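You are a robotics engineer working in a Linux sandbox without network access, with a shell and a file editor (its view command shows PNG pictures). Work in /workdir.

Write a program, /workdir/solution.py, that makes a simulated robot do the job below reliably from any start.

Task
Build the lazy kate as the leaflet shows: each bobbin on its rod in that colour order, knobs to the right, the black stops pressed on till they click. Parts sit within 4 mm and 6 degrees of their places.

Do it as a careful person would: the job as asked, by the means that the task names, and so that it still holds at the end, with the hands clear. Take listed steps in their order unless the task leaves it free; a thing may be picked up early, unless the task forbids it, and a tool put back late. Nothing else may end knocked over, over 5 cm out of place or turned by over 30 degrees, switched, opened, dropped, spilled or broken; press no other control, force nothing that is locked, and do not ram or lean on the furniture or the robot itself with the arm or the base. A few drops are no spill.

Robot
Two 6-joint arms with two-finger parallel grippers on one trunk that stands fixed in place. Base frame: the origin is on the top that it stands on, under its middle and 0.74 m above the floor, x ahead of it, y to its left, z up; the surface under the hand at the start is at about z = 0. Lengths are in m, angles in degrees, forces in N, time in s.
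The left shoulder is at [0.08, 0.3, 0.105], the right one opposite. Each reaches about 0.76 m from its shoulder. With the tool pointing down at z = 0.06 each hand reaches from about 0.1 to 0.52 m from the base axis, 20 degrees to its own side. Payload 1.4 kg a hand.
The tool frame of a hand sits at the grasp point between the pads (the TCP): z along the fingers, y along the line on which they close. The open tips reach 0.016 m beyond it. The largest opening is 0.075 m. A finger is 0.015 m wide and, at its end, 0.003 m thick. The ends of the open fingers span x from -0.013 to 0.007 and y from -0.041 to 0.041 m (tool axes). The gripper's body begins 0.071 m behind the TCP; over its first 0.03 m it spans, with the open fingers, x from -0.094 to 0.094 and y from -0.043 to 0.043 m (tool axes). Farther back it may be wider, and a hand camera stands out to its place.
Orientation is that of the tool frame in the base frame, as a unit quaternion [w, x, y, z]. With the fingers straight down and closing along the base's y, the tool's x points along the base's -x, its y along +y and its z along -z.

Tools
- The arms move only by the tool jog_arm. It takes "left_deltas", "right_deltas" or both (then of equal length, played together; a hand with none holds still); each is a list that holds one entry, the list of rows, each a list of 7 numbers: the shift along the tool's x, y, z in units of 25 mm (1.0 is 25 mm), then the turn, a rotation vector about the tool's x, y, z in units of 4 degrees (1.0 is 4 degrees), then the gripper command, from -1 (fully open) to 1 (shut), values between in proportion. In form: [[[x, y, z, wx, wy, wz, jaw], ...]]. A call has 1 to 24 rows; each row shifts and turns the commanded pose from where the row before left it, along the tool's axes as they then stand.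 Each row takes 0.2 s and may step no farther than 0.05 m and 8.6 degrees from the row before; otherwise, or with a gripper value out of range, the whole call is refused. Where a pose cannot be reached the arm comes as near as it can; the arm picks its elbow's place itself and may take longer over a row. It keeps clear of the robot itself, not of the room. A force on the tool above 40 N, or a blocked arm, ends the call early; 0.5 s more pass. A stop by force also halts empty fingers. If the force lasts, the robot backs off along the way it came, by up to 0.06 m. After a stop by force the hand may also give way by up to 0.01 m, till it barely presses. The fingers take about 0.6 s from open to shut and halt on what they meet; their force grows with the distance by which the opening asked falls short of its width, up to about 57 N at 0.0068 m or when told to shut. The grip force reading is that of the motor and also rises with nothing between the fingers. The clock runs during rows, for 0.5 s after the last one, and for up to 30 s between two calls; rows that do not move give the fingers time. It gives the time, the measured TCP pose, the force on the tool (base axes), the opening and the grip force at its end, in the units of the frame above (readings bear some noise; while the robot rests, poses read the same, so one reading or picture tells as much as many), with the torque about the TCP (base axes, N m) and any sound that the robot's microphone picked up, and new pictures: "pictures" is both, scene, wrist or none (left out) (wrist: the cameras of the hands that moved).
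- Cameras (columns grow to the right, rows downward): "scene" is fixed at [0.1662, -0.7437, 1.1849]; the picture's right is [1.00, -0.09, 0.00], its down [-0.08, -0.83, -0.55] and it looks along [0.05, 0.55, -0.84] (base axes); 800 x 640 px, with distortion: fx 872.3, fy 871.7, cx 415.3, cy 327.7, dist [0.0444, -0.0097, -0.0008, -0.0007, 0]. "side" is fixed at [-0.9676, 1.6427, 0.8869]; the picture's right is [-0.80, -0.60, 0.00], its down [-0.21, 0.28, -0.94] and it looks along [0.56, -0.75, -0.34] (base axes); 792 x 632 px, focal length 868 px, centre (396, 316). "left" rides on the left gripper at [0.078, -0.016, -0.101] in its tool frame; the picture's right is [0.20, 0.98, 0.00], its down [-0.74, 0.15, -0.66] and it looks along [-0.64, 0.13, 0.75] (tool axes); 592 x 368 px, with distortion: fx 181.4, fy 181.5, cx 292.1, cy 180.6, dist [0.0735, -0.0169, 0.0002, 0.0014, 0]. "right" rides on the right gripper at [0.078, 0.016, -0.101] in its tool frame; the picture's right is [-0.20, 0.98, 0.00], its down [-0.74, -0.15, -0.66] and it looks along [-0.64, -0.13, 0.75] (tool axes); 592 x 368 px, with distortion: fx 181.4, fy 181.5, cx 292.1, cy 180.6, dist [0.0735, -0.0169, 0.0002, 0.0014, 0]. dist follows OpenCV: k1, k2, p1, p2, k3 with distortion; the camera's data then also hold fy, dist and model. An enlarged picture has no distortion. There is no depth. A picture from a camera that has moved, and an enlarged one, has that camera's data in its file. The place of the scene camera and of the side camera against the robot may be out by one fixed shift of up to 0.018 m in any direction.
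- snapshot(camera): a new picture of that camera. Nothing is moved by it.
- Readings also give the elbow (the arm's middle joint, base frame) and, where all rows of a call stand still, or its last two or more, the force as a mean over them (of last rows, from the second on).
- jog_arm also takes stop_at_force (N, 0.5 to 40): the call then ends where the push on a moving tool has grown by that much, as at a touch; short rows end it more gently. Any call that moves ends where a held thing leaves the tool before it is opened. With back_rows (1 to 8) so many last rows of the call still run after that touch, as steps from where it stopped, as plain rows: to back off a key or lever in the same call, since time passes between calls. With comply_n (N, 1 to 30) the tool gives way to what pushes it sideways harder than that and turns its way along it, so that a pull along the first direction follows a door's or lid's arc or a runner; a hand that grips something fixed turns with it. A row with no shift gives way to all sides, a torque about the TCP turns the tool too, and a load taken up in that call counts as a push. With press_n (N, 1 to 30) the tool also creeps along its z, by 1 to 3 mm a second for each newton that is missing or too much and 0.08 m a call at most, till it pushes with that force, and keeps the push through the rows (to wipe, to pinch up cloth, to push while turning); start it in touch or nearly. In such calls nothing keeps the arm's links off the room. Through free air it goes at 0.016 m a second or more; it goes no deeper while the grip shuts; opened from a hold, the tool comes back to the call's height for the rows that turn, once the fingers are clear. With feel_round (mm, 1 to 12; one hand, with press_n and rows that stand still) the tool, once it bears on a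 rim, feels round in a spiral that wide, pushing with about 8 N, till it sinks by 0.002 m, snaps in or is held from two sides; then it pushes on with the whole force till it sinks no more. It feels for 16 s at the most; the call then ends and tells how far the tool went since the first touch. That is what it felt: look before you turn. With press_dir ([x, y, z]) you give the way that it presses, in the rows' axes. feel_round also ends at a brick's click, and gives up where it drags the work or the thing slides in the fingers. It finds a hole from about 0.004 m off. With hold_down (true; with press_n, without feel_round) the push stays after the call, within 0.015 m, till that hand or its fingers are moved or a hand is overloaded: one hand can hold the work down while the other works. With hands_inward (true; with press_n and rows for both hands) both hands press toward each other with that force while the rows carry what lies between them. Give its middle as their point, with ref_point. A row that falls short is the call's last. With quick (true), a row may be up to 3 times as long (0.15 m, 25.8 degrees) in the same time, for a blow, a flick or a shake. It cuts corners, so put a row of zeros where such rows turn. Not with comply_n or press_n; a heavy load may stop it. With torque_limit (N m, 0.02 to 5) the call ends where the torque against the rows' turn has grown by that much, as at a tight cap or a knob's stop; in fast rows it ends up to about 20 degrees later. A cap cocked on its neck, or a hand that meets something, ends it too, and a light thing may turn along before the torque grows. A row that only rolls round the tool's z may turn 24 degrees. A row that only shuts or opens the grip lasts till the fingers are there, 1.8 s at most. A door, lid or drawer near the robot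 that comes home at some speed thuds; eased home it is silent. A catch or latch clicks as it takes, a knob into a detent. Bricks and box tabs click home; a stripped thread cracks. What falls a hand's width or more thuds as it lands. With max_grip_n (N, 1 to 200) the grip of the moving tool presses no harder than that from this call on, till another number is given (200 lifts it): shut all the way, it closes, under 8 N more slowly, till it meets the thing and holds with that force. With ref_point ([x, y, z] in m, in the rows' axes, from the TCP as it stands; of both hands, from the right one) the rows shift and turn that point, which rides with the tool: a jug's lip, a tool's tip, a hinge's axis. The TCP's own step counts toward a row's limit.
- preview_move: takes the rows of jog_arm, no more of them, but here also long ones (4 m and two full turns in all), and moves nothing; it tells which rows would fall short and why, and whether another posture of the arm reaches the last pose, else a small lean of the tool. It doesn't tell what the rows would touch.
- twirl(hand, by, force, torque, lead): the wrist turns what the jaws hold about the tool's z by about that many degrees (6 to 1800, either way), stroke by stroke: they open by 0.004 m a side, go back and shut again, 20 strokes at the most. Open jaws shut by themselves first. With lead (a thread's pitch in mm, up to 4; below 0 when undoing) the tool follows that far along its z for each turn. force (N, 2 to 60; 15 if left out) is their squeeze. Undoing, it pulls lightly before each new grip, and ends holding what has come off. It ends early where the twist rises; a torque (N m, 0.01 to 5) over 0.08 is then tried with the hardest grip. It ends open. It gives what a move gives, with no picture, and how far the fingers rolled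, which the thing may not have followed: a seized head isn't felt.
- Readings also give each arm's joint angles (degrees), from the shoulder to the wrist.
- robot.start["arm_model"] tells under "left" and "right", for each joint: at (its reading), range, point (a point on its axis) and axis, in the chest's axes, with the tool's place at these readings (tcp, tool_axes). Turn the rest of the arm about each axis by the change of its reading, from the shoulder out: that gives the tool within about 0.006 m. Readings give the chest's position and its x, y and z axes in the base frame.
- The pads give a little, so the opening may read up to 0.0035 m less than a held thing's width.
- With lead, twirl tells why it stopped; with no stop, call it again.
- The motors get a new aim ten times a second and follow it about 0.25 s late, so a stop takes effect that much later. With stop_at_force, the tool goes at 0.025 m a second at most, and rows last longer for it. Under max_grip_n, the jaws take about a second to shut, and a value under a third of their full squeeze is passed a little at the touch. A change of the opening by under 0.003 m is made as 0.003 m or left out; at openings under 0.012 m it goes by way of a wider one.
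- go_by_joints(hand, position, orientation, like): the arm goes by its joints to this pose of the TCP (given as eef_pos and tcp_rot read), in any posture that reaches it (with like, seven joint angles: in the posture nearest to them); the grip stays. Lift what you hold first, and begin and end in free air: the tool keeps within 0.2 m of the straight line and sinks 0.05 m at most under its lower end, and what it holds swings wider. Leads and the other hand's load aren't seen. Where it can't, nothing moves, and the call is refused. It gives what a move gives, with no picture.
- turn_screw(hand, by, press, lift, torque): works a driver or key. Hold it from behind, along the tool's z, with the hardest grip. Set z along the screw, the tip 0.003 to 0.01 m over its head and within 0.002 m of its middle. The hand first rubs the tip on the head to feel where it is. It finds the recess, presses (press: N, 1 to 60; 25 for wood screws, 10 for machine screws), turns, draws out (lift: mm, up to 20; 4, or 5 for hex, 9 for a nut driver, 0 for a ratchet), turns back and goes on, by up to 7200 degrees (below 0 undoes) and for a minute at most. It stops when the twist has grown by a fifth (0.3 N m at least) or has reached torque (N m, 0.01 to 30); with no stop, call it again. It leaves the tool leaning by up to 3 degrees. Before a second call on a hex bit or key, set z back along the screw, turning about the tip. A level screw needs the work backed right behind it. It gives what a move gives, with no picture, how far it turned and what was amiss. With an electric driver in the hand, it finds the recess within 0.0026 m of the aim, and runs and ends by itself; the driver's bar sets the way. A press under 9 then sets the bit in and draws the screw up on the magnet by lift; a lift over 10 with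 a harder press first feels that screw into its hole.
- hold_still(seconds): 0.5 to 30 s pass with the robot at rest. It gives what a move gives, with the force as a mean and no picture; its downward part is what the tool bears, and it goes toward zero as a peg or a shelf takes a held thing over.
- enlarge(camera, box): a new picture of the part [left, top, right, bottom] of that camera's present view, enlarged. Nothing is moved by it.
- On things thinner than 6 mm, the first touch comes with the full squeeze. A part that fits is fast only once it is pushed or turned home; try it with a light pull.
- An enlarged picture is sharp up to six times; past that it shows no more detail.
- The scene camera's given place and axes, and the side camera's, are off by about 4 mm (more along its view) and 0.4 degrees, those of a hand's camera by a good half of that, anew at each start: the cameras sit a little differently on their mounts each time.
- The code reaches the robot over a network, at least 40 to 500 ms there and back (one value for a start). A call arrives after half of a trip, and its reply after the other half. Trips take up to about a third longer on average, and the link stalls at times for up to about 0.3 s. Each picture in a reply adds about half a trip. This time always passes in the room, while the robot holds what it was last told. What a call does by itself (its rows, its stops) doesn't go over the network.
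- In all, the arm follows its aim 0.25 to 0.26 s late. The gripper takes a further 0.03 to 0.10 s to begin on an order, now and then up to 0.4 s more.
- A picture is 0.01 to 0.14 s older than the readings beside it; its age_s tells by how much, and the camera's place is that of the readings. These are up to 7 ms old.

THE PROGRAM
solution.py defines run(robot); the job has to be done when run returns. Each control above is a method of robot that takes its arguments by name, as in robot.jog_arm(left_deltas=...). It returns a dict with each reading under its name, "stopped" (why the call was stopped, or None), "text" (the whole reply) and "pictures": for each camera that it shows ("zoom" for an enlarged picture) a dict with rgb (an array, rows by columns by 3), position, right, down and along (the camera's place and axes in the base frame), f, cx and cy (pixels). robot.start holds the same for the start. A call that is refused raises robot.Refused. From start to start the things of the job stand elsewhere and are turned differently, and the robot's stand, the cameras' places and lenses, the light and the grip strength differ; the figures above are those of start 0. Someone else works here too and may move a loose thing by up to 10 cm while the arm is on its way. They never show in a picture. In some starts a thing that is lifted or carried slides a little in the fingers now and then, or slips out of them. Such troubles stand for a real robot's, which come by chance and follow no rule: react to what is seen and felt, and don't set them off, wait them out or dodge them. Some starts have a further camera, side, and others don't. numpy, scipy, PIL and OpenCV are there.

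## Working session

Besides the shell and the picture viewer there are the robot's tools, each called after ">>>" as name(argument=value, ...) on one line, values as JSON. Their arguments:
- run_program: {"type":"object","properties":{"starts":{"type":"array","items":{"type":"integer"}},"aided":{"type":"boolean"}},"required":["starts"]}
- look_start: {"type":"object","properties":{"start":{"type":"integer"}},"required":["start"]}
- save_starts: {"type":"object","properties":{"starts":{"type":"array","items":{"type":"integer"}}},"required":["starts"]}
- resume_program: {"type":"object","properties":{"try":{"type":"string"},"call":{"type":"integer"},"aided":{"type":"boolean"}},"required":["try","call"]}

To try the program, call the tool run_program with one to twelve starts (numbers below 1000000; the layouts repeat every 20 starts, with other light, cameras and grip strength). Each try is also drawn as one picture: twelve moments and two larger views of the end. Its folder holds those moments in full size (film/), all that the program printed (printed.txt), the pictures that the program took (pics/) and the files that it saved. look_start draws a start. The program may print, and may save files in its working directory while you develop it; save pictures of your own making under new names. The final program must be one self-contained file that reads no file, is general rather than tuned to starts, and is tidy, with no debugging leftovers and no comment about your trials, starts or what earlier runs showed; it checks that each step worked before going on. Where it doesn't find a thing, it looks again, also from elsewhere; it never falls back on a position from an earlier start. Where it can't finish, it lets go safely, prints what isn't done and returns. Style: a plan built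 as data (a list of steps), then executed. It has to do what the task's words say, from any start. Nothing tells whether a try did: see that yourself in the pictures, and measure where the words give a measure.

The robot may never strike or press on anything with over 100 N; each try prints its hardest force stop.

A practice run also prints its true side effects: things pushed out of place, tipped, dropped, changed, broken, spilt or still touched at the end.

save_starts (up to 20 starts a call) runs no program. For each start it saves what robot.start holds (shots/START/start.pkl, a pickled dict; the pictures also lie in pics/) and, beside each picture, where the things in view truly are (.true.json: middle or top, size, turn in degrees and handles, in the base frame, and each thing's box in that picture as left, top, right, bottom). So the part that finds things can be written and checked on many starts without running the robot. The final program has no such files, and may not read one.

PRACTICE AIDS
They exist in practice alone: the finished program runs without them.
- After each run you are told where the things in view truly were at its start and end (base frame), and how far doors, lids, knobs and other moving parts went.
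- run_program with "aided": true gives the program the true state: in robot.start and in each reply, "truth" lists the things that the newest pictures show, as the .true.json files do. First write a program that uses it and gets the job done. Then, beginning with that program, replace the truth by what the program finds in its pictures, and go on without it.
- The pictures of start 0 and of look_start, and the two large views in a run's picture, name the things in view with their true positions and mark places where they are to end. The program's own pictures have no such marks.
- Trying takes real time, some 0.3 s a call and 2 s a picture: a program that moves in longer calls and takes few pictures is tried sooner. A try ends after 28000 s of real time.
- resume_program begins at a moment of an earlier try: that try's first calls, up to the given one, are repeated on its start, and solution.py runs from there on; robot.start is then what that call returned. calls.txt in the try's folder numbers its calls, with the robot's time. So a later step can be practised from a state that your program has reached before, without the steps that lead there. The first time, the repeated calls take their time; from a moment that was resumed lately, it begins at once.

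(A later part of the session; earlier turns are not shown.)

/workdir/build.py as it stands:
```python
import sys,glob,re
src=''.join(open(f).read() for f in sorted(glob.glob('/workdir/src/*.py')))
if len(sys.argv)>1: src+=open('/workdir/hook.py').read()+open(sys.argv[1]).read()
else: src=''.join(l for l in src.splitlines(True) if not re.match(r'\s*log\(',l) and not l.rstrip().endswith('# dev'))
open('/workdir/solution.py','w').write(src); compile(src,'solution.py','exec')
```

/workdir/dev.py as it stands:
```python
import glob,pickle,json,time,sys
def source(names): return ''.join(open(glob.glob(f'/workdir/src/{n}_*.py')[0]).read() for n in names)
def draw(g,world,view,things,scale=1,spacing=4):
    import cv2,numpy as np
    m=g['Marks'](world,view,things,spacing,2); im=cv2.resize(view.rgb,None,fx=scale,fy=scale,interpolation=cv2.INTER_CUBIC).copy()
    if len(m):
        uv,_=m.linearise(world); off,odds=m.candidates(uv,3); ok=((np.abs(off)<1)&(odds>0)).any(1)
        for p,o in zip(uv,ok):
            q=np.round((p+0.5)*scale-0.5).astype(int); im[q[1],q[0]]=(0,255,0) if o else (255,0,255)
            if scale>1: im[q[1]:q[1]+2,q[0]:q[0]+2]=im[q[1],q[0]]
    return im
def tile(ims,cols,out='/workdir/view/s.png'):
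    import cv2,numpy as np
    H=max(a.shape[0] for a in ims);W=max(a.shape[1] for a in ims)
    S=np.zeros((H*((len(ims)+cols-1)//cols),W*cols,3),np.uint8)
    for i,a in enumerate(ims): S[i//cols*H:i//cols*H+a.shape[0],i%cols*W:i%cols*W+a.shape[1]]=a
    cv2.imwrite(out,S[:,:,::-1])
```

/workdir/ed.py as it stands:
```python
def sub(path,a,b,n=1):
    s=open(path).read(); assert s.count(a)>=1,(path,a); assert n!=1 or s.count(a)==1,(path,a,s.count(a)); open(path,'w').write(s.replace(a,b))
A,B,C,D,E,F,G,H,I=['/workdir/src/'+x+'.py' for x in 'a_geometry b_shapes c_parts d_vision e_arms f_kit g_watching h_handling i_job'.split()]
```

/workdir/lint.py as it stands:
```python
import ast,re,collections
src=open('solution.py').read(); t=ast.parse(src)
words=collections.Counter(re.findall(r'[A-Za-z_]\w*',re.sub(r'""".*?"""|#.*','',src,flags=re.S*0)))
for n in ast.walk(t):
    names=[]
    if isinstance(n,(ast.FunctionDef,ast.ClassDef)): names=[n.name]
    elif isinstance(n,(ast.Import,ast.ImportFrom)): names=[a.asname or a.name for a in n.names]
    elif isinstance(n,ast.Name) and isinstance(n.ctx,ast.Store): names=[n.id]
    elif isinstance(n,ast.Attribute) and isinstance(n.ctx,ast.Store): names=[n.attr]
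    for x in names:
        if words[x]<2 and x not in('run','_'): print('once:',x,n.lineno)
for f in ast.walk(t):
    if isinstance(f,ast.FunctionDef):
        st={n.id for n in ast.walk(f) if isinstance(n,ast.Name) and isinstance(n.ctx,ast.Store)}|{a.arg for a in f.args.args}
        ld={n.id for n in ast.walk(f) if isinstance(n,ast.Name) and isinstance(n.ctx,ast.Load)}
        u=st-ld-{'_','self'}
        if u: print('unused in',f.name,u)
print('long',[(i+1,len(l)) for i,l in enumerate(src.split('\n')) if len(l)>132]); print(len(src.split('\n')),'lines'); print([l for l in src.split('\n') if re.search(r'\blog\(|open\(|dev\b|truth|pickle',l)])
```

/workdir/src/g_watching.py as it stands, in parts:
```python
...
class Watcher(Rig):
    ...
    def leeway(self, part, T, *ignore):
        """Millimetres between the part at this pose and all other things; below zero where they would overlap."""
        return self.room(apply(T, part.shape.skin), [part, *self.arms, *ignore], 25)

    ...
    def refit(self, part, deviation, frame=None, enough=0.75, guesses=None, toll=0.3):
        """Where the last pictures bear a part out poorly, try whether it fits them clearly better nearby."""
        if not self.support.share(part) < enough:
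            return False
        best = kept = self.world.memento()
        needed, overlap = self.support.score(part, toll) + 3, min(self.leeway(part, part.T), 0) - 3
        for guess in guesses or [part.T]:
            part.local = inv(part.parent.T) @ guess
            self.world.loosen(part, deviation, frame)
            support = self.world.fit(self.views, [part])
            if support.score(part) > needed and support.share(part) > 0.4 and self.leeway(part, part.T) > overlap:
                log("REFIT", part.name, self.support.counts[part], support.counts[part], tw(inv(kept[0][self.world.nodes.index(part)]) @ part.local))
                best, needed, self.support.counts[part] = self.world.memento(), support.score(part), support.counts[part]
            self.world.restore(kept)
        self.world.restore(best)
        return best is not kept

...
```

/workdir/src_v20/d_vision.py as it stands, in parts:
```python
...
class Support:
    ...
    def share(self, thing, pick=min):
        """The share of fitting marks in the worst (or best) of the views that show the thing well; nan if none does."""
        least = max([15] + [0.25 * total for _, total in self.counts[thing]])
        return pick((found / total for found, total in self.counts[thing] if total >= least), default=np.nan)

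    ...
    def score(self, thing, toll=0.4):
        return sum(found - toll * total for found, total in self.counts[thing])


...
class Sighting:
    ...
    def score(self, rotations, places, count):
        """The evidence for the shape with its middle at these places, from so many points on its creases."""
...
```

```bash
cd /workdir; cat > e5.py <<'E'
from ed import *
sub(G,'''        needed, overlap = self.support.score(part, toll) + 3, min(self.leeway(part, part.T), 0) - 3
''','''        needed, overlap = self.support.score(part, toll) + 3, min(self.leeway(part, part.T, self.base), 0) - 3
''')
sub(G,'''            if support.score(part) > needed and support.share(part) > 0.4 and self.leeway(part, part.T) > overlap:''',
'''            possible = part.parent not in self.hands or self.leeway(part, part.T, self.base) > overlap
            if possible and support.score(part) > needed and support.share(part) > 0.4:''')
E
python3 e5.py; export OMP_NUM_THREADS=1 OPENBLAS_NUM_THREADS=1; python3 build.py && python3 lint.py; python3 fake.py 0 9 2>&1 | tail -5; cat hook.py | head -120
```

```text
once: __len__ 524
long [(782, 133), (1334, 136), (1622, 135), (1634, 133)]
2131 lines
['    log = np.log(np.asarray(rgb, np.float32) + 12)', '    return np.clip(np.log((0.9 * this_edge + 0.1 * any_edge + 1e-9) / (0.3 * plain + 0.7 * any_edge + 1e-9)) + 1, -2, 4)', '        self.faces = np.float32([np.clip(np.log(density(colour) / usual), -2, 2) for colour in colours])']
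   press_stop ['far rod:g1,r-12,12', 'far stop:g3,r4,12', ('push slack', 'left', 34), ('push slack', 'right', 39)] {'right': array([17., -1.]), 'left': array([4., 2.])} cpu 5.0 sim 279 calls 131 pics 133
   press_stop ['middle rod:g1,r-12,12', 'middle stop:g3,r-9,12', ('push slack', 'left', 39), ('push slack', 'right', 50)] {'right': array([14., -1.]), 'left': array([3., 1.])} cpu 4.8 sim 307 calls 149 pics 145
   press_stop ['near rod:g1,r-12,12', 'near stop:g3,r-30,12', ('push slack', 'left', 42), ('push slack', 'right', 57)] {'right': array([24., -1.]), 'left': array([ 3., -1.])} cpu 4.1 sim 335 calls 167 pics 157
   plant_post ['post:g0,r8,12', ('push slack', 'left', 39)] {'left': array([7., 6.]), 'right': array([32., 10.])} cpu 5.5 sim 371 calls 183 pics 169
   look_over [] {'left': array([22.,  7.]), 'right': array([27., 14.])} cpu 1.7 sim 377 calls 185 pics 171


# ================================================================ development only
import pickle as _pk, time as _time, os as _os, sys as _sys, types as _types, glob as _glob
np.set_printoptions(precision=1, suppress=True, linewidth=220)
_S = dict(n=0, t=0, t0=_time.time(), fit=0)
def log(*a): _flush(None); print(*a, file=open("log.txt", "a"))
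def tw(T): return pose_twist(T) / spread(1, 1)
_TRUTH = {}
def _watch(r):
    """Aided runs: keep the truth, and note loose things that are seen at a new place."""
    j = _S.get("job")
    if r.get("truth"): _TRUTH[_S["n"]] = r["truth"]
    for t in r.get("truth") or []:
        c = np.array(t.get("centre", t.get("top", (0, 0, 0))), float)
        if j is None or not any(w in t["name"] for w in ("bobbin", "side board", "stop", "post", "kate base")): continue
        mine = [p for p in j.parts.values() if p.name.split()[-1] == t["name"].split()[-1]]
        d = min(np.linalg.norm(p.corners().mean(0) - c) for p in mine); seen = _S.setdefault("seen", [])
        if d > 0.02 and not any(n == t["name"] and np.linalg.norm(c - o) < 0.01 for n, o in seen):
            seen.append((t["name"], c)); log("TRUTH", _S["n"], round(d / MM), t["name"], c / MM, t.get("turn"))
class _Proxy:
    def __init__(s, r): s._r = r; s.start = r.start; s.Refused = r.Refused
    def __getattr__(s, k):
        f = getattr(s._r, k)
        def g(**kw):
            _S["n"] += 1
            r = f(**kw)
            if k in ("snapshot", "enlarge"): _watch(r)
            return r
        return g
_call = Rig.call
_REC = []
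def _flush(self):
    if "pending" not in _S: return
    n, kw, r, rows = _S.pop("pending")
    o = f"#{n} t={r['time']} " + " ".join(f"{k}={v}" for k, v in kw.items() if "deltas" not in k) + (f" STOP[{r['stopped'][:150]}]" if r["stopped"] else "")
    for h, T, reading, joints, force, opening in rows:
        d = np.r_[(reading[:3, 3] - h.command[:3, 3]) / MM, rotvec(reading[:3, :3] @ h.command[:3, :3].T) / DEG]
        o += f" | {h.name[0]}{len(kw.get(h.name + '_deltas', [[]])[0])} at {T[:3, 3] / MM} off {d} F {force} w {opening:.1f}"
        _REC.append(dict(n=n, side=h.name, command=h.command, reading=reading, joints=joints, force=force, torque=r[h.name + "_torque"]))
    skip = ("time", "left_", "right_", "chest", "stopped", "left joints", "right joints")
    print(o, *["<" + l[:420] + ">" for l in r["text"].split("\n") if l and not l.startswith(skip)], file=open("log.txt", "a"))
def _logged(self, tool, **kw):
    _flush(self)
    r = _call(self, tool, **kw); _S["t"] = r["time"]; _S["job"] = self
    _S["pending"] = (_S["n"], kw, r, [(h, h.T, h.reading, h.joints, h.force, h.opening) for h in self.hands if h.name + "_deltas" in kw or kw.get("hand") == h.name])
    return r
Rig.call = _logged
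_fit = World.fit
def _drawn(self, views, things):
    t = _time.process_time(); sup = _fit(self, views, things); _S["fit"] += 1; t = _time.process_time() - t
    _os.makedirs("fit", exist_ok=True)
    if things[0].name == "ghost": return sup
    for k, (m, _, _) in enumerate(self.sights if sup.counts else []):
        im = m.view.rgb.copy(); uv, _ = m.linearise(self); off, odds = m.candidates(uv, 3); ok = ((np.abs(off) < 1) & (odds > 0)).any(1)
        for p, o in zip(np.round(uv).astype(int), ok):
            if 0 <= p[0] < im.shape[1] and 0 <= p[1] < im.shape[0]: im[p[1], p[0]] = (0, 255, 0) if o else (255, 0, 255)
        cv2.imwrite(f"fit/{_S['n']:03d}_{k}{m.view.camera.name}{'' if len(things) > 1 else '_r'}.png", im[:, :, ::-1])
    log(f"#{_S['n']} fit {t:.1f}s surprise {self.surprise:.1f} " + " ".join(f"{''.join(w[:3] for w in n.name.split())}:" + ",".join(f"{a}/{b}" for a, b in c if b) for n, c in sup.counts.items() if sum(b for _, b in c) > 15 and (sup.share(n) < 0.7 or n.parent is not None and n.parent.name != 'tray' or n.name == 'base')))
    return sup
World.fit = _drawn
_look = Handler.look
def _kept(self, *shots, **kw):
    _os.makedirs("looks", exist_ok=True); _pk.dump(dict(_state(self, ""), cameras=[s[0].name for s in shots]), open(f"looks/look_{_S['n'] + len(shots):03d}.pkl", "wb"))
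    _look(self, *shots, **kw)
Handler.look = _kept
def _state(job, tag):
    return dict(clicked={k: p.clicked for k, p in job.parts.items()}, n=_S["n"], t=_S["t"], cov=job.world.cov, placing={k: (p.placing, p.grasp, p.lay) for k, p in job.parts.items()}, nodes=[(n.name, n.memento(), None if n.parent is None else job.world.nodes.index(n.parent)) for n in job.world.nodes],
                 hands=[(h.command, h.asked_opening, None if h.held is None else job.world.nodes.index(h.held), h.mount) for h in job.hands], tag=tag, widths=[h.width for h in job.hands],
                 extra={k: v for k, v in vars(job).items() if k in ("clicked", "hands_ready")})
def checkpoint(job, tag=""):
    _flush(None); _pk.dump(_REC, open("rec.pkl", "wb")); _pk.dump(_TRUTH, open("truth.pkl", "wb"))
    _pk.dump(_state(job, tag), open(f"state_{_S['n']:03d}.pkl", "wb")); log(f"=== checkpoint {_S['n']} {tag} t={_S['t']} real={_time.time() - _S['t0']:.0f}")
def revive(robot):
    """A Job as it was at the call from which this try resumes."""
    lines = [l.split() for l in open("/workdir/resume.txt") if l.strip()]
    states = [(l, _pk.load(open(f"/workdir/runs/{l[0]}/state_{int(l[1]):03d}.pkl", "rb"))) for l in lines]
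    (run, n, *more), state = min(states, key=lambda s: abs(s[1]["t"] - robot.start.get("time", 0)))
    _S["last"] = int(more[0]) if more else 99; log("resumed", run, n, state["t"], robot.start.get("time"))
    now = robot.start; robot.start = _pk.load(open(f"/workdir/runs/{run}/start.pkl", "rb")); _pk.dump(robot.start, open("start.pkl", "wb"))
    job = Job(robot); N = job.world.nodes
    for h in job.hands: h.read(now if "left_eef_pos" in now else robot.hold_still(seconds=0.5))
    for node, (name, m, p) in zip(N, state["nodes"]): node.parent = None if p is None else N[p]; node.restore(m)
    for h, (c, o, held, mount) in zip(job.hands, state["hands"]): h.command, h.asked_opening, h.held, h.mount = c, o, None if held is None else N[held], mount
    for h, w in zip(job.hands, state.get("widths") or [h.held.kind.holds[0].width if h.held else 0 for h in job.hands]): h.width = w
    for k, p in state.get("placing", {}).items(): job.parts[k].placing, job.parts[k].grasp, job.parts[k].lay = p
    for k, c in state.get("clicked", {}).items(): job.parts[k].clicked = c
    job.world.cov = state["cov"]; vars(job).update(state["extra"]); _S["n"] = state["n"]
    return job, state["tag"]
def begin(robot):
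    robot = _Proxy(robot)
    if robot.start.get("time", 1) > 0.5 or "arm_model" not in robot.start: return revive(robot)
    _pk.dump({k: v for k, v in robot.start.items()}, open("start.pkl", "wb"))
    return Job(robot), None
```

```bash
cd /workdir; for n in 782 1334 1622 1634; do sed -n ${n}p solution.py; done; cat src/a_geometry.py src/b_shapes.py
```

```text
        steps = [tone(view.colours(uv - way[:2], image)) - tone(view.colours(uv + way[:2], image)) for way in circle(0, Z, 3, 16)[0]]
        return pose(spot - apply(attitude, self.shape.middle) * (1, 1, 0) - apply(attitude, self.shape.skin)[:, 2].min() * Z) @ attitude
                    rating = self.rating(taker, [tools[1], backed(tools[1], part.kind.headroom)], [part, *self.arms], hold.opening, 15)
        return sorted((take for take in takes if take.rating > least), key=lambda take: (abs(take.hold.tilt) / 2 - take.rating) // 7)
"""Builds the lazy kate of the leaflet with two arms.

A model of the kit, the arms and the cameras is kept true by fitting its edges to pictures. PLAN, at the end,
lists the leaflet's steps; each one looks, acts and checks its result, and is tried again after a setback.
"""
import re
from collections import defaultdict, namedtuple
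from contextlib import contextmanager, suppress
from dataclasses import dataclass
from functools import cache, cached_property, lru_cache
from itertools import chain, product

import cv2
import numpy as np
from scipy.linalg import block_diag
from scipy.spatial import ConvexHull
from scipy.spatial.transform import Rotation

MM = 0.001
DEG = np.pi / 180
X, Y, Z = np.eye(3)
SIGNS = np.array(list(product((-1, 1), repeat=3)))


# ---------------------------------------------------------------- rigid motions

def rot(vector):
    return cv2.Rodrigues(np.asarray(vector, float))[0]


def rotvec(matrix):
    return Rotation.from_matrix(matrix[:3, :3]).as_rotvec()


def pose(position=(0, 0, 0), rotation=None):
    T = np.eye(4)
    T[:3, 3] = position
    if rotation is not None:
        T[:3, :3] = rotation
    return T


def shift(x=0.0, y=0.0, z=0.0):
    """A translation given in millimetres."""
    return pose(np.array([x, y, z]) * MM)


def turn(axis, degrees):
    return pose(rotation=rot(axis * degrees * DEG))


def inv(T):
    return pose(-T[:3, :3].T @ T[:3, 3], T[:3, :3].T)


def apply(T, points):
    return np.asarray(points) @ T[:3, :3].T + T[:3, 3]


def unit(v):
    return v / (np.linalg.norm(v, axis=-1, keepdims=True) + 1e-12)


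def skew(v):
    return np.cross(np.eye(3), v)


def adjoint(T):
    """Carries a twist (shift, turn) from the frame T into the frame that T is given in."""
    R = T[:3, :3]
    return np.block([[R, skew(T[:3, 3]) @ R], [np.zeros((3, 3)), R]])


def twist_pose(twist):
    return pose(twist[:3], rot(twist[3:]))


def pose_twist(T):
    return np.r_[T[:3, 3], rotvec(T)]


def spread(mm, degrees):
    """Standard deviations of a twist."""
    return np.r_[np.broadcast_to(mm, 3) * MM, np.broadcast_to(degrees, 3) * DEG]


def square(matrix):
    """The rotation that is nearest to a matrix of rounded numbers."""
    u, _, v = np.linalg.svd(matrix)
    return u @ v


def gap(A, B):
    """Millimetres and degrees between two poses."""
    return np.linalg.norm(A[:3, 3] - B[:3, 3]) / MM, np.linalg.norm(rotvec(A[:3, :3].T @ B[:3, :3])) / DEG


def blend(A, B, share):
    return pose(A[:3, 3] + share * (B[:3, 3] - A[:3, 3]), A[:3, :3] @ rot(share * rotvec(A[:3, :3].T @ B[:3, :3])))


def glide(poses, mm, degrees):
    """The poses after the first, with others between them so that no step is longer than given."""
    steps = []
    for A, B in zip(poses, poses[1:]):
        count = max(int(np.ceil(max(np.divide(gap(A, B), (mm, degrees))) - 1e-6)), 1)
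        steps += [blend(A, B, (k + 1) / count) for k in range(count)]
    return steps


def aim(yaw=0.0, lean_y=0.0, lean_x=0.0):
    """The tool pointing down, turned about the vertical, then with its fingers leaning towards +y and +x."""
    return turn(Y, -lean_x) @ turn(X, lean_y) @ turn(Z, yaw) @ turn(Y, 180)


def backed(T, mm):
    """The tool drawn upwards in the plane of its fingers."""
    return shift(*(mm * unit(Z - T[2, 1] * T[:3, 1]))) @ T


def level(T):
    """The frame rolled about its y axis till its z axis is as upright as can be."""
    x = unit(np.cross(T[:3, 1], Z))
    return pose(T[:3, 3], np.c_[x, T[:3, 1], np.cross(x, T[:3, 1])])


# ---------------------------------------------------------------- shapes (sizes in millimetres)

COLOURS = {
    "mat": (75, 72, 75), "rail": (185, 140, 82), "base": (215, 148, 82), "board": (125, 74, 48),
    "flange": (205, 152, 92), "knob": (205, 135, 75), "steel": (175, 165, 150), "stop": (50, 47, 49),
    "post": (110, 62, 38), "brass": (200, 145, 55), "finger": (70, 67, 65),
    "red": (195, 28, 22), "teal": (70, 145, 112), "yellow": (235, 168, 25),
}
SCREEN, AIR = "screen", "air"


def tone(rgb):
    """Log brightness and two log colour ratios: their steps don't depend on gain or colour cast."""
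    log = np.log(np.asarray(rgb, np.float32) + 12)
    r, g, b = log[..., 0], log[..., 1], log[..., 2]
    return np.stack([(r + g + b) / 3, r - g, g - b], -1)


def circle(centre, axis, radius, count):
    a = np.roll(axis, 1)
    angle = np.linspace(0, 2 * np.pi, count, endpoint=False)[:, None]
    radial = np.cos(angle) * a + np.sin(angle) * np.cross(axis, a)
    return centre + radius * radial, radial


class Shape:
    """Convex solids, which hide things and give colours, and the edges that show in a picture."""

    def __init__(self):
        self.solids, self.hulls, self.edges, self.tubes, self.hoops = [], [], [], [], []

    def solid(self, corners, material):
        corners = np.asarray(corners, float) * MM
        hull = ConvexHull(corners)
        self.hulls.append(hull)
        planes = np.unique(hull.equations.round(6), axis=0)
        centre = (corners.min(0) + corners.max(0)) / 2
        self.solids.append((planes, centre, np.linalg.norm(corners - centre, axis=1).max(), material))
        return self

    def line(self, a, b, hollow=(0, 0, 0)):
        """A straight edge; `hollow` points to the side on which a recess lies."""
        a, b = np.asarray(a, float), np.asarray(b, float)
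        length = np.linalg.norm(b - a)
        count = max(int(round(length)), 2)
        points = a + (np.arange(count)[:, None] + 0.5) / count * (b - a)
        self.edges.append(np.c_[points * MM, np.tile(np.r_[(b - a) / count, hollow] * MM, (count, 1))])
        return self

    def ring(self, centre, axis, radius, hollow=False):
        points, radial = circle(np.asarray(centre, float), axis, radius, 96)
        steps = np.cross(axis, radial) * radius * 2 * np.pi / 96
        self.edges.append(np.c_[points, steps, -radial * hollow] * MM)
        return self

    def box(self, centre, size, material, edges=True):
        corners = np.asarray(centre) + SIGNS * np.asarray(size) / 2
        for i in range(8):
            for bit in (1, 2, 4):
                if edges and not i & bit:
                    self.line(corners[i], corners[i | bit])
        return self.solid(corners, material)

    def lathe(self, axis, profile, material, rings=None):
        """A convex turned solid; the profile lists (place along the axis, radius)."""
        for i in range(len(profile)) if rings is None else rings:
            self.ring(axis * profile[i][0], axis, profile[i][1])
        vague = 0.7 * MM if material == "steel" else 0
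        self.tubes += [(axis, *np.array([*a, *b]) * MM, vague) for a, b in zip(profile, profile[1:])]
        return self.solid(np.vstack([circle(axis * h, axis, r, 24)[0] for h, r in profile]), material)

    def hoop(self, centre, axis, radius, wire, material):
        points, radial = circle(np.asarray(centre, float), axis, radius, 32)
        self.hoops.append((points * MM, np.cross(axis, radial) * radius * np.pi / 16 * MM, wire * MM))
        sections = [[p + wire * side for side in (r, -r, axis, -axis)] for p, r in zip(points[::4], radial[::4])]
        for a, b in zip(sections, sections[1:] + sections[:1]):
            self.solid(a + b, material)
        return self

    @cached_property
    def skin(self):
        """Points all over the surface, a few millimetres apart."""
        points = []
        for a, b, c in np.vstack([hull.points[hull.simplices] for hull in self.hulls]):
            count = int(max(np.linalg.norm([a - b, b - c, c - a], axis=1)) / (4 * MM)) + 1
            u, v = (w[..., None] / count for w in np.triu_indices(count + 1))
            points.append(a + u * (b - a) + (1 - v) * (c - a))
        points = np.vstack(points)
        return points[np.unique(np.round(points / (4 * MM)), axis=0, return_index=True)[1]]

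    @cached_property
    def middle(self):
        return (self.skin.min(0) + self.skin.max(0)) / 2

    @cached_property
    def creases(self):
        """Random points on the solids' edges, points farther in, the normals of the faces that meet; and their materials."""
        rows, materials, random = [], [], np.random.default_rng(0)
        for (hull, (_, centre, _, material)), k in product(zip(self.hulls, self.solids), range(3)):
            ends, normals = hull.points[np.delete(hull.simplices, k, 1)], hull.equations[:, :3]
            rows += zip(ends[:, 0], ends[:, 1], normals, normals[hull.neighbors[:, k]], [centre] * len(ends))
            materials += [material] * len(ends)
        a, b, one, other, centre = np.transpose(rows, (1, 0, 2))
        length, bend = np.linalg.norm([b - a, one - other], axis=2)
        count = int(np.clip(200 / np.average(bend, weights=length * (bend > 0.02)), 160, 400))
        pick = random.choice(len(a), count, p=length * (bend > 0.02) / np.sum(length[bend > 0.02]))
        points = a[pick] + random.random((count, 1)) * (b - a)[pick]
        inner = centre[pick] + np.sqrt(random.random((count, 1))) * (points - centre[pick])
        return np.float32([points - self.middle, inner - self.middle, one[pick], other[pick]]), np.array(materials)[pick]

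    def distance(self, points, T, limit):
        """How near points come to the solids at the pose T, up to a limit; below zero inside them."""
        middle = points.mean(0)
        extent = np.abs(points - middle).max() * np.sqrt(3)
        middle, local = apply(inv(T), middle), None
        for planes, centre, radius, _ in self.solids:
            if np.max(planes[:, :3] @ middle + planes[:, 3]) < extent + limit:
                local = apply(inv(T), points) if local is None else local
                near = local[np.sum((local - centre) ** 2, 1) < (radius + max(limit, 0)) ** 2]
                if len(near):
                    limit = min(limit, (planes[:, :3] @ near.T + planes[:, 3:]).max(0).min())
        return limit

    def outline(self, eye):
        """For an eye in the shape's frame, rows of: a point, the step along the edge, the side of a recess, and
        the shift by which the rim of shiny metal may seem to lie elsewhere."""
        rows = list(self.edges)
        for axis, h0, r0, h1, r1, vague in self.tubes:
            across = eye - axis * (eye @ axis)
            cos = (r0 + (r1 - r0) / (h1 - h0) * (eye @ axis - h0)) / (np.linalg.norm(across) + 1e-9)
            if abs(cos) < 0.99:
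                count = max(int(round(2 * abs(h1 - h0) / MM)), 2)
                share = (np.arange(count)[:, None] + 0.5) / count
                for side in (-1, 1):
                    radial = cos * unit(across) + side * np.sqrt(1 - cos * cos) * np.cross(axis, unit(across))
                    a, b = axis * h0 + r0 * radial, axis * h1 + r1 * radial
                    rows.append(np.c_[a + share * (b - a), np.tile(np.r_[(b - a) / count, 0, 0, 0, vague * radial], (count, 1))])
        for points, steps, wire in self.hoops:
            rows += [np.c_[points + side * unit(np.cross(steps, eye - points)), steps] for side in (-wire, wire)]
        return np.vstack([np.pad(block, ((0, 0), (0, 12 - block.shape[1]))) for block in rows])

    def hits(self, eye, rays):
        """For each solid that some rays may meet: those rays, where they enter it and its core, and the face."""
        for planes, centre, radius, material in self.solids:
            along = rays @ (centre - eye)
            gap2 = np.sum((centre - eye) ** 2)
            near = np.flatnonzero((gap2 - along ** 2 < radius ** 2) & (along > -radius))
            if material == AIR or not len(near):
                continue
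            rate = rays[near] @ planes[:, :3].T
            rate[np.abs(rate) < 1e-9] = 1e-9
            height = planes[:, :3] @ eye + planes[:, 3]
            entries = []
            for skin in (0.3 * MM, 0.0):
                t = -(height + skin) / rate
                inward = np.where(rate < 0, t, -np.inf)
                first = inward.max(1)
                entries.append(np.where((first < np.where(rate > 0, t, np.inf).min(1)) & (first > 0), first, np.inf))
            yield near, entries[1], entries[0], planes[inward.argmax(1), :3], material
```

```bash
cd /workdir; cat src/d_vision.py
```

```text
# ---------------------------------------------------------------- what is where, and how surely

PIXEL_ORIGIN = -0.5
EDGE_NOISE = 1.2


class Node:
    """A rigid thing or a camera, placed against its parent. Its unknowns are a twist in its own axes."""
    size = 6

    def __init__(self, name, local, shape=None, parent=None):
        self.name, self.local, self.shape, self.parent = name, local, shape, parent
        self.slot = slice(0, 0)

    @property
    def T(self):
        return self.local if self.parent is None else self.parent.T @ self.local

    def basis(self):
        return np.eye(6)[:, :self.size]

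    def nudge(self, step):
        self.local = self.local @ twist_pose(self.basis() @ step)

    def memento(self):
        return self.local

    def restore(self, memento):
        self.local = memento


class Scenery(Node):
    """Something that is only in the way."""
    size = 0


class View:
    """A picture and the node of the camera that took it."""

    def __init__(self, picture, camera):
        self.camera, self.rgb = camera, picture["rgb"]
        self.focus = np.array([picture["f"], picture.get("fy", picture["f"])])
        self.centre = np.array([picture["cx"], picture["cy"]]) + PIXEL_ORIGIN
        self.dist = picture.get("dist")
        self.extent = np.array(self.rgb.shape[1::-1])
        self.smooth = cv2.GaussianBlur(self.rgb.astype(np.float32), (0, 0), 0.6)

    def pixels(self, points):
        """Pixels of points that are given in the camera's frame."""
        p = points[..., :2] / np.maximum(points[..., 2:], 1e-3)
        if self.dist is not None:
            k1, k2, p1, p2, _ = self.dist
            x, y = p[..., 0], p[..., 1]
            r2 = np.minimum(x * x + y * y, 3.5)
            gain = 1 + k1 * r2 + k2 * r2 * r2
            p = np.stack([x * gain + 2 * p1 * x * y + p2 * (r2 + 2 * x * x),
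                          y * gain + 2 * p2 * x * y + p1 * (r2 + 2 * y * y)], -1)
        return p * self.focus + self.centre

    def inside(self, uv, margin):
        return np.all((uv > margin) & (uv < self.extent - 1 - margin), -1)

    def colours(self, uv, image=None):
        uv = uv.astype(np.float32)
        return cv2.remap(self.smooth if image is None else image, uv[..., 0], uv[..., 1], cv2.INTER_LINEAR,
                         borderMode=cv2.BORDER_REPLICATE)


def camera_pose(picture):
    return pose(picture["position"], square(np.array([picture["right"], picture["down"], picture["along"]]).T))


def edge_odds(step, expected, known):
    """Log odds that a step of tone is the expected edge rather than a plain face or another edge."""
    def density(centre, width):
        return np.exp(-0.5 * np.sum(((step - centre) / width) ** 2, -1)) / np.prod(width, -1)

    chroma = np.linalg.norm(expected[..., 1:], axis=-1, keepdims=True)
    width = np.concatenate([0.35 + 0.2 * np.abs(expected[..., :1]) + 0.1 * chroma,
                            0.07 + 0.15 * chroma + 0.15 * np.abs(expected[..., 1:])], -1)
    any_edge = density(0, np.array([0.7, 0.3, 0.3]))
    plain = density(0, np.array([0.06, 0.035, 0.035]))
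    this_edge = np.where(known, density(0.85 * expected, width), any_edge)
    return np.clip(np.log((0.9 * this_edge + 0.1 * any_edge + 1e-9) / (0.3 * plain + 0.7 * any_edge + 1e-9)) + 1, -2, 4)


class Marks:
    """Points on the edges that a view should show, with the step of tone to expect across each."""

    def __init__(self, world, view, things, spacing, reach):
        self.view, self.things = view, things
        camera = view.camera.T
        rows = []
        for index, thing in enumerate(things):
            T = inv(camera) @ thing.T
            outline = thing.shape.outline(inv(T)[:3, 3])
            points = apply(T, outline[:, :3])
            uv = view.pixels(points)
            seen = (points[:, 2] > 0.015) & view.inside(uv, 3)
            outline, points, uv = outline[seen], points[seen], uv[seen]
            along, hollow, vague = (view.pixels(points + outline[:, k:k + 3] @ T[:3, :3].T) - uv for k in (3, 6, 9))
            travelled = np.cumsum(np.linalg.norm(along, axis=1)) // spacing
            pick = np.flatnonzero(np.diff(travelled, prepend=0))
            normal = unit(along)[:, ::-1] * [1, -1]
            rows.append(np.c_[np.full(len(uv), index), outline[:, :3], points, uv, normal,
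                              np.sign(np.sum(hollow * normal, 1)), np.sum(vague * normal, 1)][pick])
        rows = np.vstack(rows)
        points, normal = rows[:, 4:7], rows[:, 9:11]
        aside = np.c_[normal, np.zeros(len(rows))] * points[:, 2:] * reach / view.focus[0]
        rays = unit(np.vstack([points, points + aside, points - aside])) @ camera[:3, :3].T
        core, look, owner, screened = (a.reshape(3, len(rows), *a.shape[1:]) for a in world.cast(camera[:3, 3], rays))
        own = np.array([world.nodes.index(t) for t in things])[rows[:, 0].astype(int)]
        for side, sign in ((1, 1), (2, -1)):
            look[side, (rows[:, 11] == sign) & (owner[side] == own), 0] -= 0.75
        distance = np.linalg.norm(points, axis=1)
        keep = (core[0] > distance - 0.1 * MM) & np.all(screened > distance, 0)
        expected = (look[1] - look[2])[keep]
        self.known = ~np.isnan(expected[:, 0])
        self.expected = np.nan_to_num(expected)
        self.owner, self.local = rows[keep, 0].astype(int), rows[keep, 1:4]
        self.normal, self.vague = normal[keep], rows[keep, 12]

    def __len__(self):
        return len(self.owner)

    def linearise(self, world):
        """The marks' pixels, and how they move with the world's unknowns."""
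        to_camera = inv(self.view.camera.T)
        own_motion = world.motion(self.view.camera)
        uv, jacobian = np.zeros((len(self), 2)), np.zeros((len(self), 2, world.count))
        for index, thing in enumerate(self.things):
            mine = self.owner == index
            points = apply(to_camera @ thing.T, self.local[mine])
            uv[mine] = self.view.pixels(points)
            by_shift = np.stack([self.view.pixels(points + 1e-5 * axis) - uv[mine] for axis in (X, Y, Z)], -1) / 1e-5
            by_twist = np.concatenate([by_shift, np.cross(points[:, None], by_shift)], -1)
            jacobian[mine] = by_twist @ (adjoint(to_camera) @ (world.motion(thing) - own_motion))
        return uv, jacobian

    def odds(self, uv, reach, image=None):
        """Edge odds with the marks at these pixels (marks by trials by 2)."""
        aside = reach * self.normal[:, None]
        step = tone(self.view.colours(uv + aside, image)) - tone(self.view.colours(uv - aside, image))
        return np.where(self.view.inside(uv, 1), edge_odds(step, self.expected[:, None], self.known[:, None, None][..., 0]), -0.5)

    def candidates(self, uv, span, count=4):
        """The clearest edges along each mark's normal: their offsets in pixels and their odds."""
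        offsets = np.arange(-span - 2.5, span + 2.6, 0.5)
        track = uv[:, None] + offsets[:, None] * self.normal[:, None]
        tangent = (self.normal[:, ::-1] * [-1, 1])[:, None]
        profile = sum(self.view.colours(track + k * tangent) for k in (-1.5, 0, 1.5)) / 3
        slope = np.linalg.norm(profile[:, 6:-2] - profile[:, 2:-6], axis=-1)
        tones = tone(profile)
        odds = edge_odds(tones[:, 8:] - tones[:, :-8], self.expected[:, None], self.known[:, None])[:, 1:-1]
        before, here, after = slope[:, :-2], slope[:, 1:-1], slope[:, 2:]
        odds[(here <= before) | (here < after) | (here < 4) | ~self.view.inside(track[:, 5:-5], 2)] = -np.inf
        best = np.argsort(-odds, 1)[:, :count]
        place = offsets[5:-5] + 0.25 * (before - after) / np.minimum(before - 2 * here + after, -1e-6)
        return np.take_along_axis(place, best, 1), np.take_along_axis(odds, best, 1)


class Support:
    """How many of each thing's marks lay on fitting edges, view by view."""

    def __init__(self, marks=(), fitting=()):
        self.counts = defaultdict(list)
        for m, fits in zip(marks, fitting):
            for index, thing in enumerate(m.things):
                self.counts[thing].append((int(np.sum(fits[m.owner == index])), int(np.sum(m.owner == index))))

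    def share(self, thing, pick=min):
        """The share of fitting marks in the worst (or best) of the views that show the thing well; nan if none does."""
        least = max([15] + [0.25 * total for _, total in self.counts[thing]])
        return pick((found / total for found, total in self.counts[thing] if total >= least), default=np.nan)

    def overall(self, thing):
        found, total = np.sum([(0, 10)] + self.counts[thing], 0)
        return found / total

    def score(self, thing, toll=0.4):
        return sum(found - toll * total for found, total in self.counts[thing])


class World:
    """All nodes with one joint covariance, corrected by fitting edges to pictures (an iterated Kalman filter)."""

    def __init__(self):
        self.nodes, self.count, self.cov = [], 0, np.zeros((0, 0))
        self.random = np.random.default_rng(0)

    def add(self, node, deviation=()):
        node.slot = slice(self.count, self.count + node.size)
        self.nodes.append(node)
        self.count += node.size
        self.cov = np.pad(self.cov, (0, node.size))
        self.loosen(node, deviation)
        return node

    def loosen(self, node, deviation, frame=None):
        """Grow less sure of the node; the deviations are along its own axes or those of another frame."""
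        root = np.diag(deviation) if frame is None else adjoint(inv(node.T) @ frame) * deviation
        self.cov[node.slot, node.slot] += root @ root.T

    def motion(self, node):
        """The node's twist in the base frame per unit of each unknown."""
        result = np.zeros((6, self.count))
        while node is not None:
            result[:, node.slot] = adjoint(node.T) @ node.basis()
            node = node.parent
        return result

    def hand_over(self, node, parent):
        """Let the node ride with another parent from now on."""
        change = np.eye(self.count)
        change[node.slot] = adjoint(inv(node.T)) @ (self.motion(node) - self.motion(parent))
        node.local = node.T if parent is None else inv(parent.T) @ node.T
        node.parent = parent
        self.cov = change @ self.cov @ change.T

    def put(self, node, parent, local, deviation):
        """Forget where the node was thought to be, and place it anew."""
        node.parent, node.local = parent, local
        self.cov[node.slot], self.cov[:, node.slot] = 0, 0
        self.loosen(node, deviation)

    def cast(self, eye, rays):
        """Per ray: distance to the first core, tone and node of the first face, distance to the first screen."""
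        depth, core, screened = np.full((3, len(rays)), np.inf)
        look, owner = np.full((len(rays), 3), np.nan), np.full(len(rays), -1)
        for index, node in enumerate(self.nodes):
            if node.shape is None:
                continue
            T = node.T
            for near, entry, deep, face, material in node.shape.hits(apply(inv(T), eye), rays @ T[:3, :3]):
                if material == SCREEN:
                    screened[near] = np.minimum(screened[near], entry)
                    continue
                core[near] = np.minimum(core[near], deep)
                first = entry < depth[near]
                depth[near[first]], owner[near[first]] = entry[first], index
                shade = 0.4 * (face[first] @ T[2, :3] - 1)
                look[near[first]] = tone(COLOURS[material]) + shade[:, None] * X
        return core, look, owner, screened

    def memento(self):
        return [node.memento() for node in self.nodes], self.cov.copy()

    def restore(self, memento):
        for node, kept in zip(self.nodes, memento[0]):
            node.restore(kept)
        self.cov = memento[1].copy()

    def fit(self, views, things):
        """Correct all unknowns so that the edges of these things lie on those in the views, and tell how well they do."""
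        values, vectors = np.linalg.eigh(self.cov)
        root = (vectors * np.sqrt(np.maximum(values, 0)))[:, values > 1e-13]
        start = self.memento()

        def move_to(state):
            self.restore(start)
            step = root @ state
            for node in self.nodes:
                if node.size:
                    node.nudge(step[node.slot])

        def sight(spacing, reach):
            marks = [m for m in (Marks(self, view, things, spacing, reach) for view in views) if len(m)]
            return [(m, uv, jacobian @ root) for m in marks for uv, jacobian in [m.linearise(self)]]

        state, covariance = np.zeros(root.shape[1]), np.eye(root.shape[1])
        support, sights = Support(), sight(7, 3)
        blur = np.percentile(np.concatenate([np.linalg.norm(J, axis=(1, 2)) for _, _, J in sights]), 80) if sights else 0
        while blur > 2.5:
            reach = float(np.clip(blur / 2.5, 2.5, 9))
            sights = sight(max(9, 2 * reach), reach)
            if sights:
                state, covariance = self._gather(sights, state, covariance, reach)
                move_to(state)
            blur = 0 if reach < 4 else 1.2 * reach
        for widths in ((3, 2.2, 1.6, 1.2, 1), (1.4, 1, 0.8, 0.6, 0.6)):
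            sights = sight(6, 2)
            if sights:
                state, covariance, fitting = self._settle(sights, state, widths)
                support = Support([m for m, _, _ in sights], fitting)
                move_to(state)
        self.cov = root @ covariance @ root.T
        self.surprise, self.sights = np.linalg.norm(state), sights  # dev
        return support

    def search(self, view, things, reach, step, yaws, count):
        """The likeliest places of things that moved together on the table, as poses of the first of them."""
        first, kept, found = things[0], things[0].local, []
        image = cv2.GaussianBlur(view.smooth, (0, 0), 1.2)
        ticks = np.arange(-reach, reach + 1, step) * MM
        offsets = np.stack(np.meshgrid(ticks, ticks, [0]), -1).reshape(-1, 3)
        to_camera, start = inv(view.camera.T), first.T
        for yaw in yaws:
            turned = pose(start[:3, 3], turn(Z, yaw)[:3, :3] @ start[:3, :3])
            first.local = kept @ inv(start) @ turned
            marks = Marks(self, view, things, 9, 3)
            if len(marks):
                points = np.vstack([apply(things[i].T, p) for i, p in zip(marks.owner, marks.local)])
                score = np.concatenate([marks.odds(view.pixels(apply(to_camera, points[:, None] + part)), 3, image).sum(0)
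                                        for part in np.array_split(offsets, len(offsets) // 1000 + 1)])
                grid = score.reshape(len(ticks), -1).astype(np.float32)
                peaks = np.flatnonzero(grid == cv2.dilate(grid, np.ones((5, 5))))
                found += [(score[i], pose(offsets[i]) @ turned) for i in peaks[np.argsort(-score[peaks])[:count]]]
        first.local = kept
        return sorted(found, key=lambda pair: -pair[0])[:count]

    def _gather(self, sights, state, covariance, reach):
        """Random search, narrowing step by step, for the state with the best edge odds."""
        images = [cv2.GaussianBlur(m.view.smooth, (0, 0), reach / 2.5) for m, _, _ in sights]
        flat = np.vstack([J.reshape(-1, len(state)) for _, _, J in sights])
        root = np.linalg.cholesky(covariance)
        _, gains, directions = np.linalg.svd(flat @ root, full_matrices=False)
        axes = root @ directions[:max(np.sum(gains > 0.5 * np.sqrt(len(flat) / 2)), 1)].T
        trials = self.random.normal(size=(900, axes.shape[1])) * 1.2
        trials[0] = 0
        for _ in range(7):
            score = -0.5 * np.sum((state + trials @ axes.T) ** 2, 1) * 4
            for (marks, uv, J), image in zip(sights, images):
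                moved = uv[:, None] + np.einsum("nij,tj->nti", J @ axes, trials, optimize=True)
                score += np.maximum(marks.odds(moved, reach, image), -0.5).sum(0)
            elite = trials[np.argsort(-score)[:24]]
            parents = elite[self.random.integers(0, 24, (3, 300))]
            parents[0] = elite[(24 * self.random.random(300) ** 2).astype(int)]
            trials = np.vstack([elite, parents[0] + 0.4 * (parents[1] - parents[2])
                                + 0.02 * self.random.normal(size=parents[0].shape)])
        narrow = flat.T @ flat / (len(flat) * (reach / 4) ** 2)
        return state + axes @ elite[0], np.linalg.inv(np.eye(len(state)) + narrow)

    @staticmethod
    def _settle(sights, state, widths):
        """Least squares on the nearest fitting edges, with a narrowing tolerance; also tells which marks fit."""
        found = [m.candidates(uv, np.ceil(3 * widths[0])) for m, uv, _ in sights]
        offsets, odds = (np.vstack(a) for a in zip(*found))
        J = np.c_[np.vstack([np.einsum("ni,nij->nj", m.normal, jacobian) for m, _, jacobian in sights]),
                  block_diag(*(m.vague[:, None] for m, _, _ in sights))]
        count = len(state)
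        origin = state = np.pad(state, (0, len(sights)))
        for width in widths:
            misses = offsets - (J @ (state - origin))[:, None]
            belief = np.exp(np.minimum(odds, 2.5) - 0.5 * (misses / width) ** 2)
            belief /= belief.sum(1, keepdims=True) + 1
            weight = belief.sum(1)
            goal = (belief * offsets).sum(1) / (weight + 1e-9) + J @ origin
            trust = weight / (EDGE_NOISE * width / widths[-1]) ** 2
            covariance = np.linalg.inv(np.eye(len(state)) + J.T @ (J * trust[:, None]))
            state = covariance @ (J.T @ (trust * goal))
        fitting = np.split(weight > 0.4, np.cumsum([len(m) for m, _, _ in sights])[:-1])
        return state[:count], covariance[:count, :count], fitting


class Sighting:
    """How much the pixels of an enlarged view speak for a shape that the world lacks: by colour, and as edges facing each way."""

    def __init__(self, world, view, shape):
        self.view, self.shape = view, shape
        T = view.camera.T
        view.camera = Node(view.camera.name, T)
        uv = np.stack(np.meshgrid(*(np.arange(0, size, 2) for size in view.extent)), -1)
        rays = unit(np.dstack([(uv - view.centre) / view.focus, np.ones(uv.shape[:2])])).reshape(-1, 3) @ T[:3, :3].T
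        core, look, _, screened = (a.reshape(*uv.shape[:2], *a.shape[1:]) for a in world.cast(T[:3, 3], rays))
        self.depth = np.pad(np.minimum(core, screened)[1:-1, 1:-1], 1)
        tones = tone(view.colours(uv))

        def paler(colour):
            return (colour - tone(COLOURS["mat"])) * (1, 0.75, 0.75) - 0.1 * X

        def density(colour):
            chroma = np.abs(paler(colour)) * (0, 1, 1)
            width = (0.33, 0.03, 0.03) + 0.1 * chroma + 0.03 * np.linalg.norm(chroma, axis=-1, keepdims=True)
            return np.exp(-0.5 * np.sum(((tones - paler(colour)) / width) ** 2, -1)) / (15.7 * np.prod(width, -1)) + 0.5

        known = ~np.isnan(look[..., 0])
        tones -= np.median((tones - paler(look))[known & (screened > core)], 0) if np.any(known & (screened > core)) else 0
        materials, self.materials = np.unique(shape.creases[1], return_inverse=True)
        colours, usual = [tone(COLOURS[material]) for material in materials], np.where(known, density(look), 12)
        self.faces = np.float32([np.clip(np.log(density(colour) / usual), -2, 2) for colour in colours])
        image = cv2.GaussianBlur(view.smooth, (0, 0), 1)
        steps = [tone(view.colours(uv - way[:2], image)) - tone(view.colours(uv + way[:2], image)) for way in circle(0, Z, 3, 16)[0]]
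        self.edges = np.float32([[np.maximum(edge_odds(step, np.nan_to_num(colour - look) - 0.15 * X, known), -1)
                                  for step in steps] for colour in colours])

    def score(self, rotations, places, count):
        """The evidence for the shape with its middle at these places, from so many points on its creases."""
        T, (points, inner, one, other) = self.view.camera.T, self.shape.creases[0][:, :count]
        rotations, places = np.float32(T[:3, :3].T @ rotations), np.float32(apply(inv(T), places))
        eyes = -np.einsum("nij,ni->nj", rotations, places)
        a, b = (eyes @ normals.T - np.sum(normals * points, 1) for normals in (one, other))
        n, k = np.nonzero(a * b < 0)
        outward = one[k] * np.abs(b[n, k, None]) + other[k] * np.abs(a[n, k, None])
        outward, points, inner = (np.einsum("nij,nj->ni", rotations[n], v) for v in (outward, points[k], inner[k]))
        way = np.round(np.arctan2(outward[:, 1], outward[:, 0]) * 8 / np.pi).astype(int)
        total = 0
        for spots, maps, index in ((points + places[n], self.edges, [way]), (inner + places[n], self.faces, [])):
            u, v = np.clip(self.view.pixels(spots) / 2 + 0.5, 0, np.subtract(self.depth.shape[::-1], 1)).astype(int).T
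            total += (np.linalg.norm(spots, axis=1) < self.depth[v, u] + 6 * MM) * maps[(self.materials[k], *index, v, u)]
        return np.bincount(n, total, len(places))


def likely_poses(sightings, axis, middle, scatter, random):
    """Poses round a place, likeliest first, at which the sighted shape may have come to rest: a search by climbing."""
    shape, count = sightings[0].shape, 60000
    points = shape.creases[0][0]
    levers = np.maximum([np.linalg.norm(np.cross(points, way), axis=1).max() for way in (X, Y, Z)], 12 * MM)

    def score(rotations, places, samples=None):
        batches = zip(*(np.array_split(a, len(a) // 1000 + 1) for a in (rotations, places)))
        seen = np.concatenate([sum(sighting.score(*batch, samples) for sighting in sightings) for batch in batches])
        lowest = ((rotations[:, 2] @ points[:80].T).min(1) + places[:, 2]) / MM
        slope = np.arcsin(np.clip(rotations[:, 2] @ axis, -1, 1))
        return seen - 5 * np.abs(lowest - np.clip(lowest, 0, 65)) - 150 * np.sin(2 * slope) ** 2

    angles = np.c_[random.uniform(0, 360, count), random.normal(random.choice((0, 0, 0, 0, 90, -90), count), 10),
                   random.uniform(0, 360, count)]
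    rotations = Rotation.from_euler("ZYX", angles, degrees=True).as_matrix() @ np.roll(np.eye(3), -np.argmax(axis), 0)
    places = np.c_[random.normal(middle[:2], scatter * MM, (count, 2)),
                   (5 + random.exponential(18, count)) * MM - (rotations[:, 2] @ points[:80].T).min(1)]
    scores = score(rotations, places, len(points) // 3)
    for keep, stride in ((600, 15), (300, 12), (150, 9), (75, 6), (40, 4), (20, 3)):
        order = np.argsort(-scores)
        cells = np.c_[places / (6 * MM), np.abs(rotations @ axis) * 2][order].round()
        best = order[np.sort(np.unique(cells, axis=0, return_index=True)[1])[:keep]]
        rotations, places = rotations[best], places[best]
        for _ in range(6):
            size = (len(places), 12, 6)
            steps = random.normal(0, stride * MM, size) * (random.random(size) < 0.6) * np.linspace(0, 1, 12)[:, None]
            places = (places[:, None] + steps[..., :3] @ rotations.transpose(0, 2, 1)).reshape(-1, 3)
            rotations = np.repeat(rotations, 12, 0) @ Rotation.from_rotvec((steps[..., 3:] / levers).reshape(-1, 3)).as_matrix()
            scores = score(rotations, places)
            best = scores.reshape(-1, 12).argmax(1) + 12 * np.arange(size[0])
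            rotations, places, scores = rotations[best], places[best], scores[best]
    return [pose(places[k], rotations[k]) @ pose(-shape.middle) for k in np.argsort(-scores)]


def best_fit(sightings, things, guesses):
    """Of these poses of the sighted shape, fitted to the edges, the one that is best borne out, and its share of marks."""
    world, fits = World(), []
    for thing in things:
        world.add(Scenery(thing.name, thing.T, thing.shape))
    for sighting in sightings:
        world.add(sighting.view.camera, spread(0.7, 0.1))
    ghost = world.add(Node("ghost", np.eye(4), sightings[0].shape), spread(2.5, 3))
    start = world.memento()
    for ghost.local in guesses:
        support = world.fit([sighting.view for sighting in sightings], [ghost])
        fits.append((support.score(ghost), ghost.T, support.overall(ghost)))
        world.restore(start)
    log("fits", [(round(a), round(c, 2)) for a, _, c in fits])
    return max(fits, key=lambda fit: fit[0])[1:]
```

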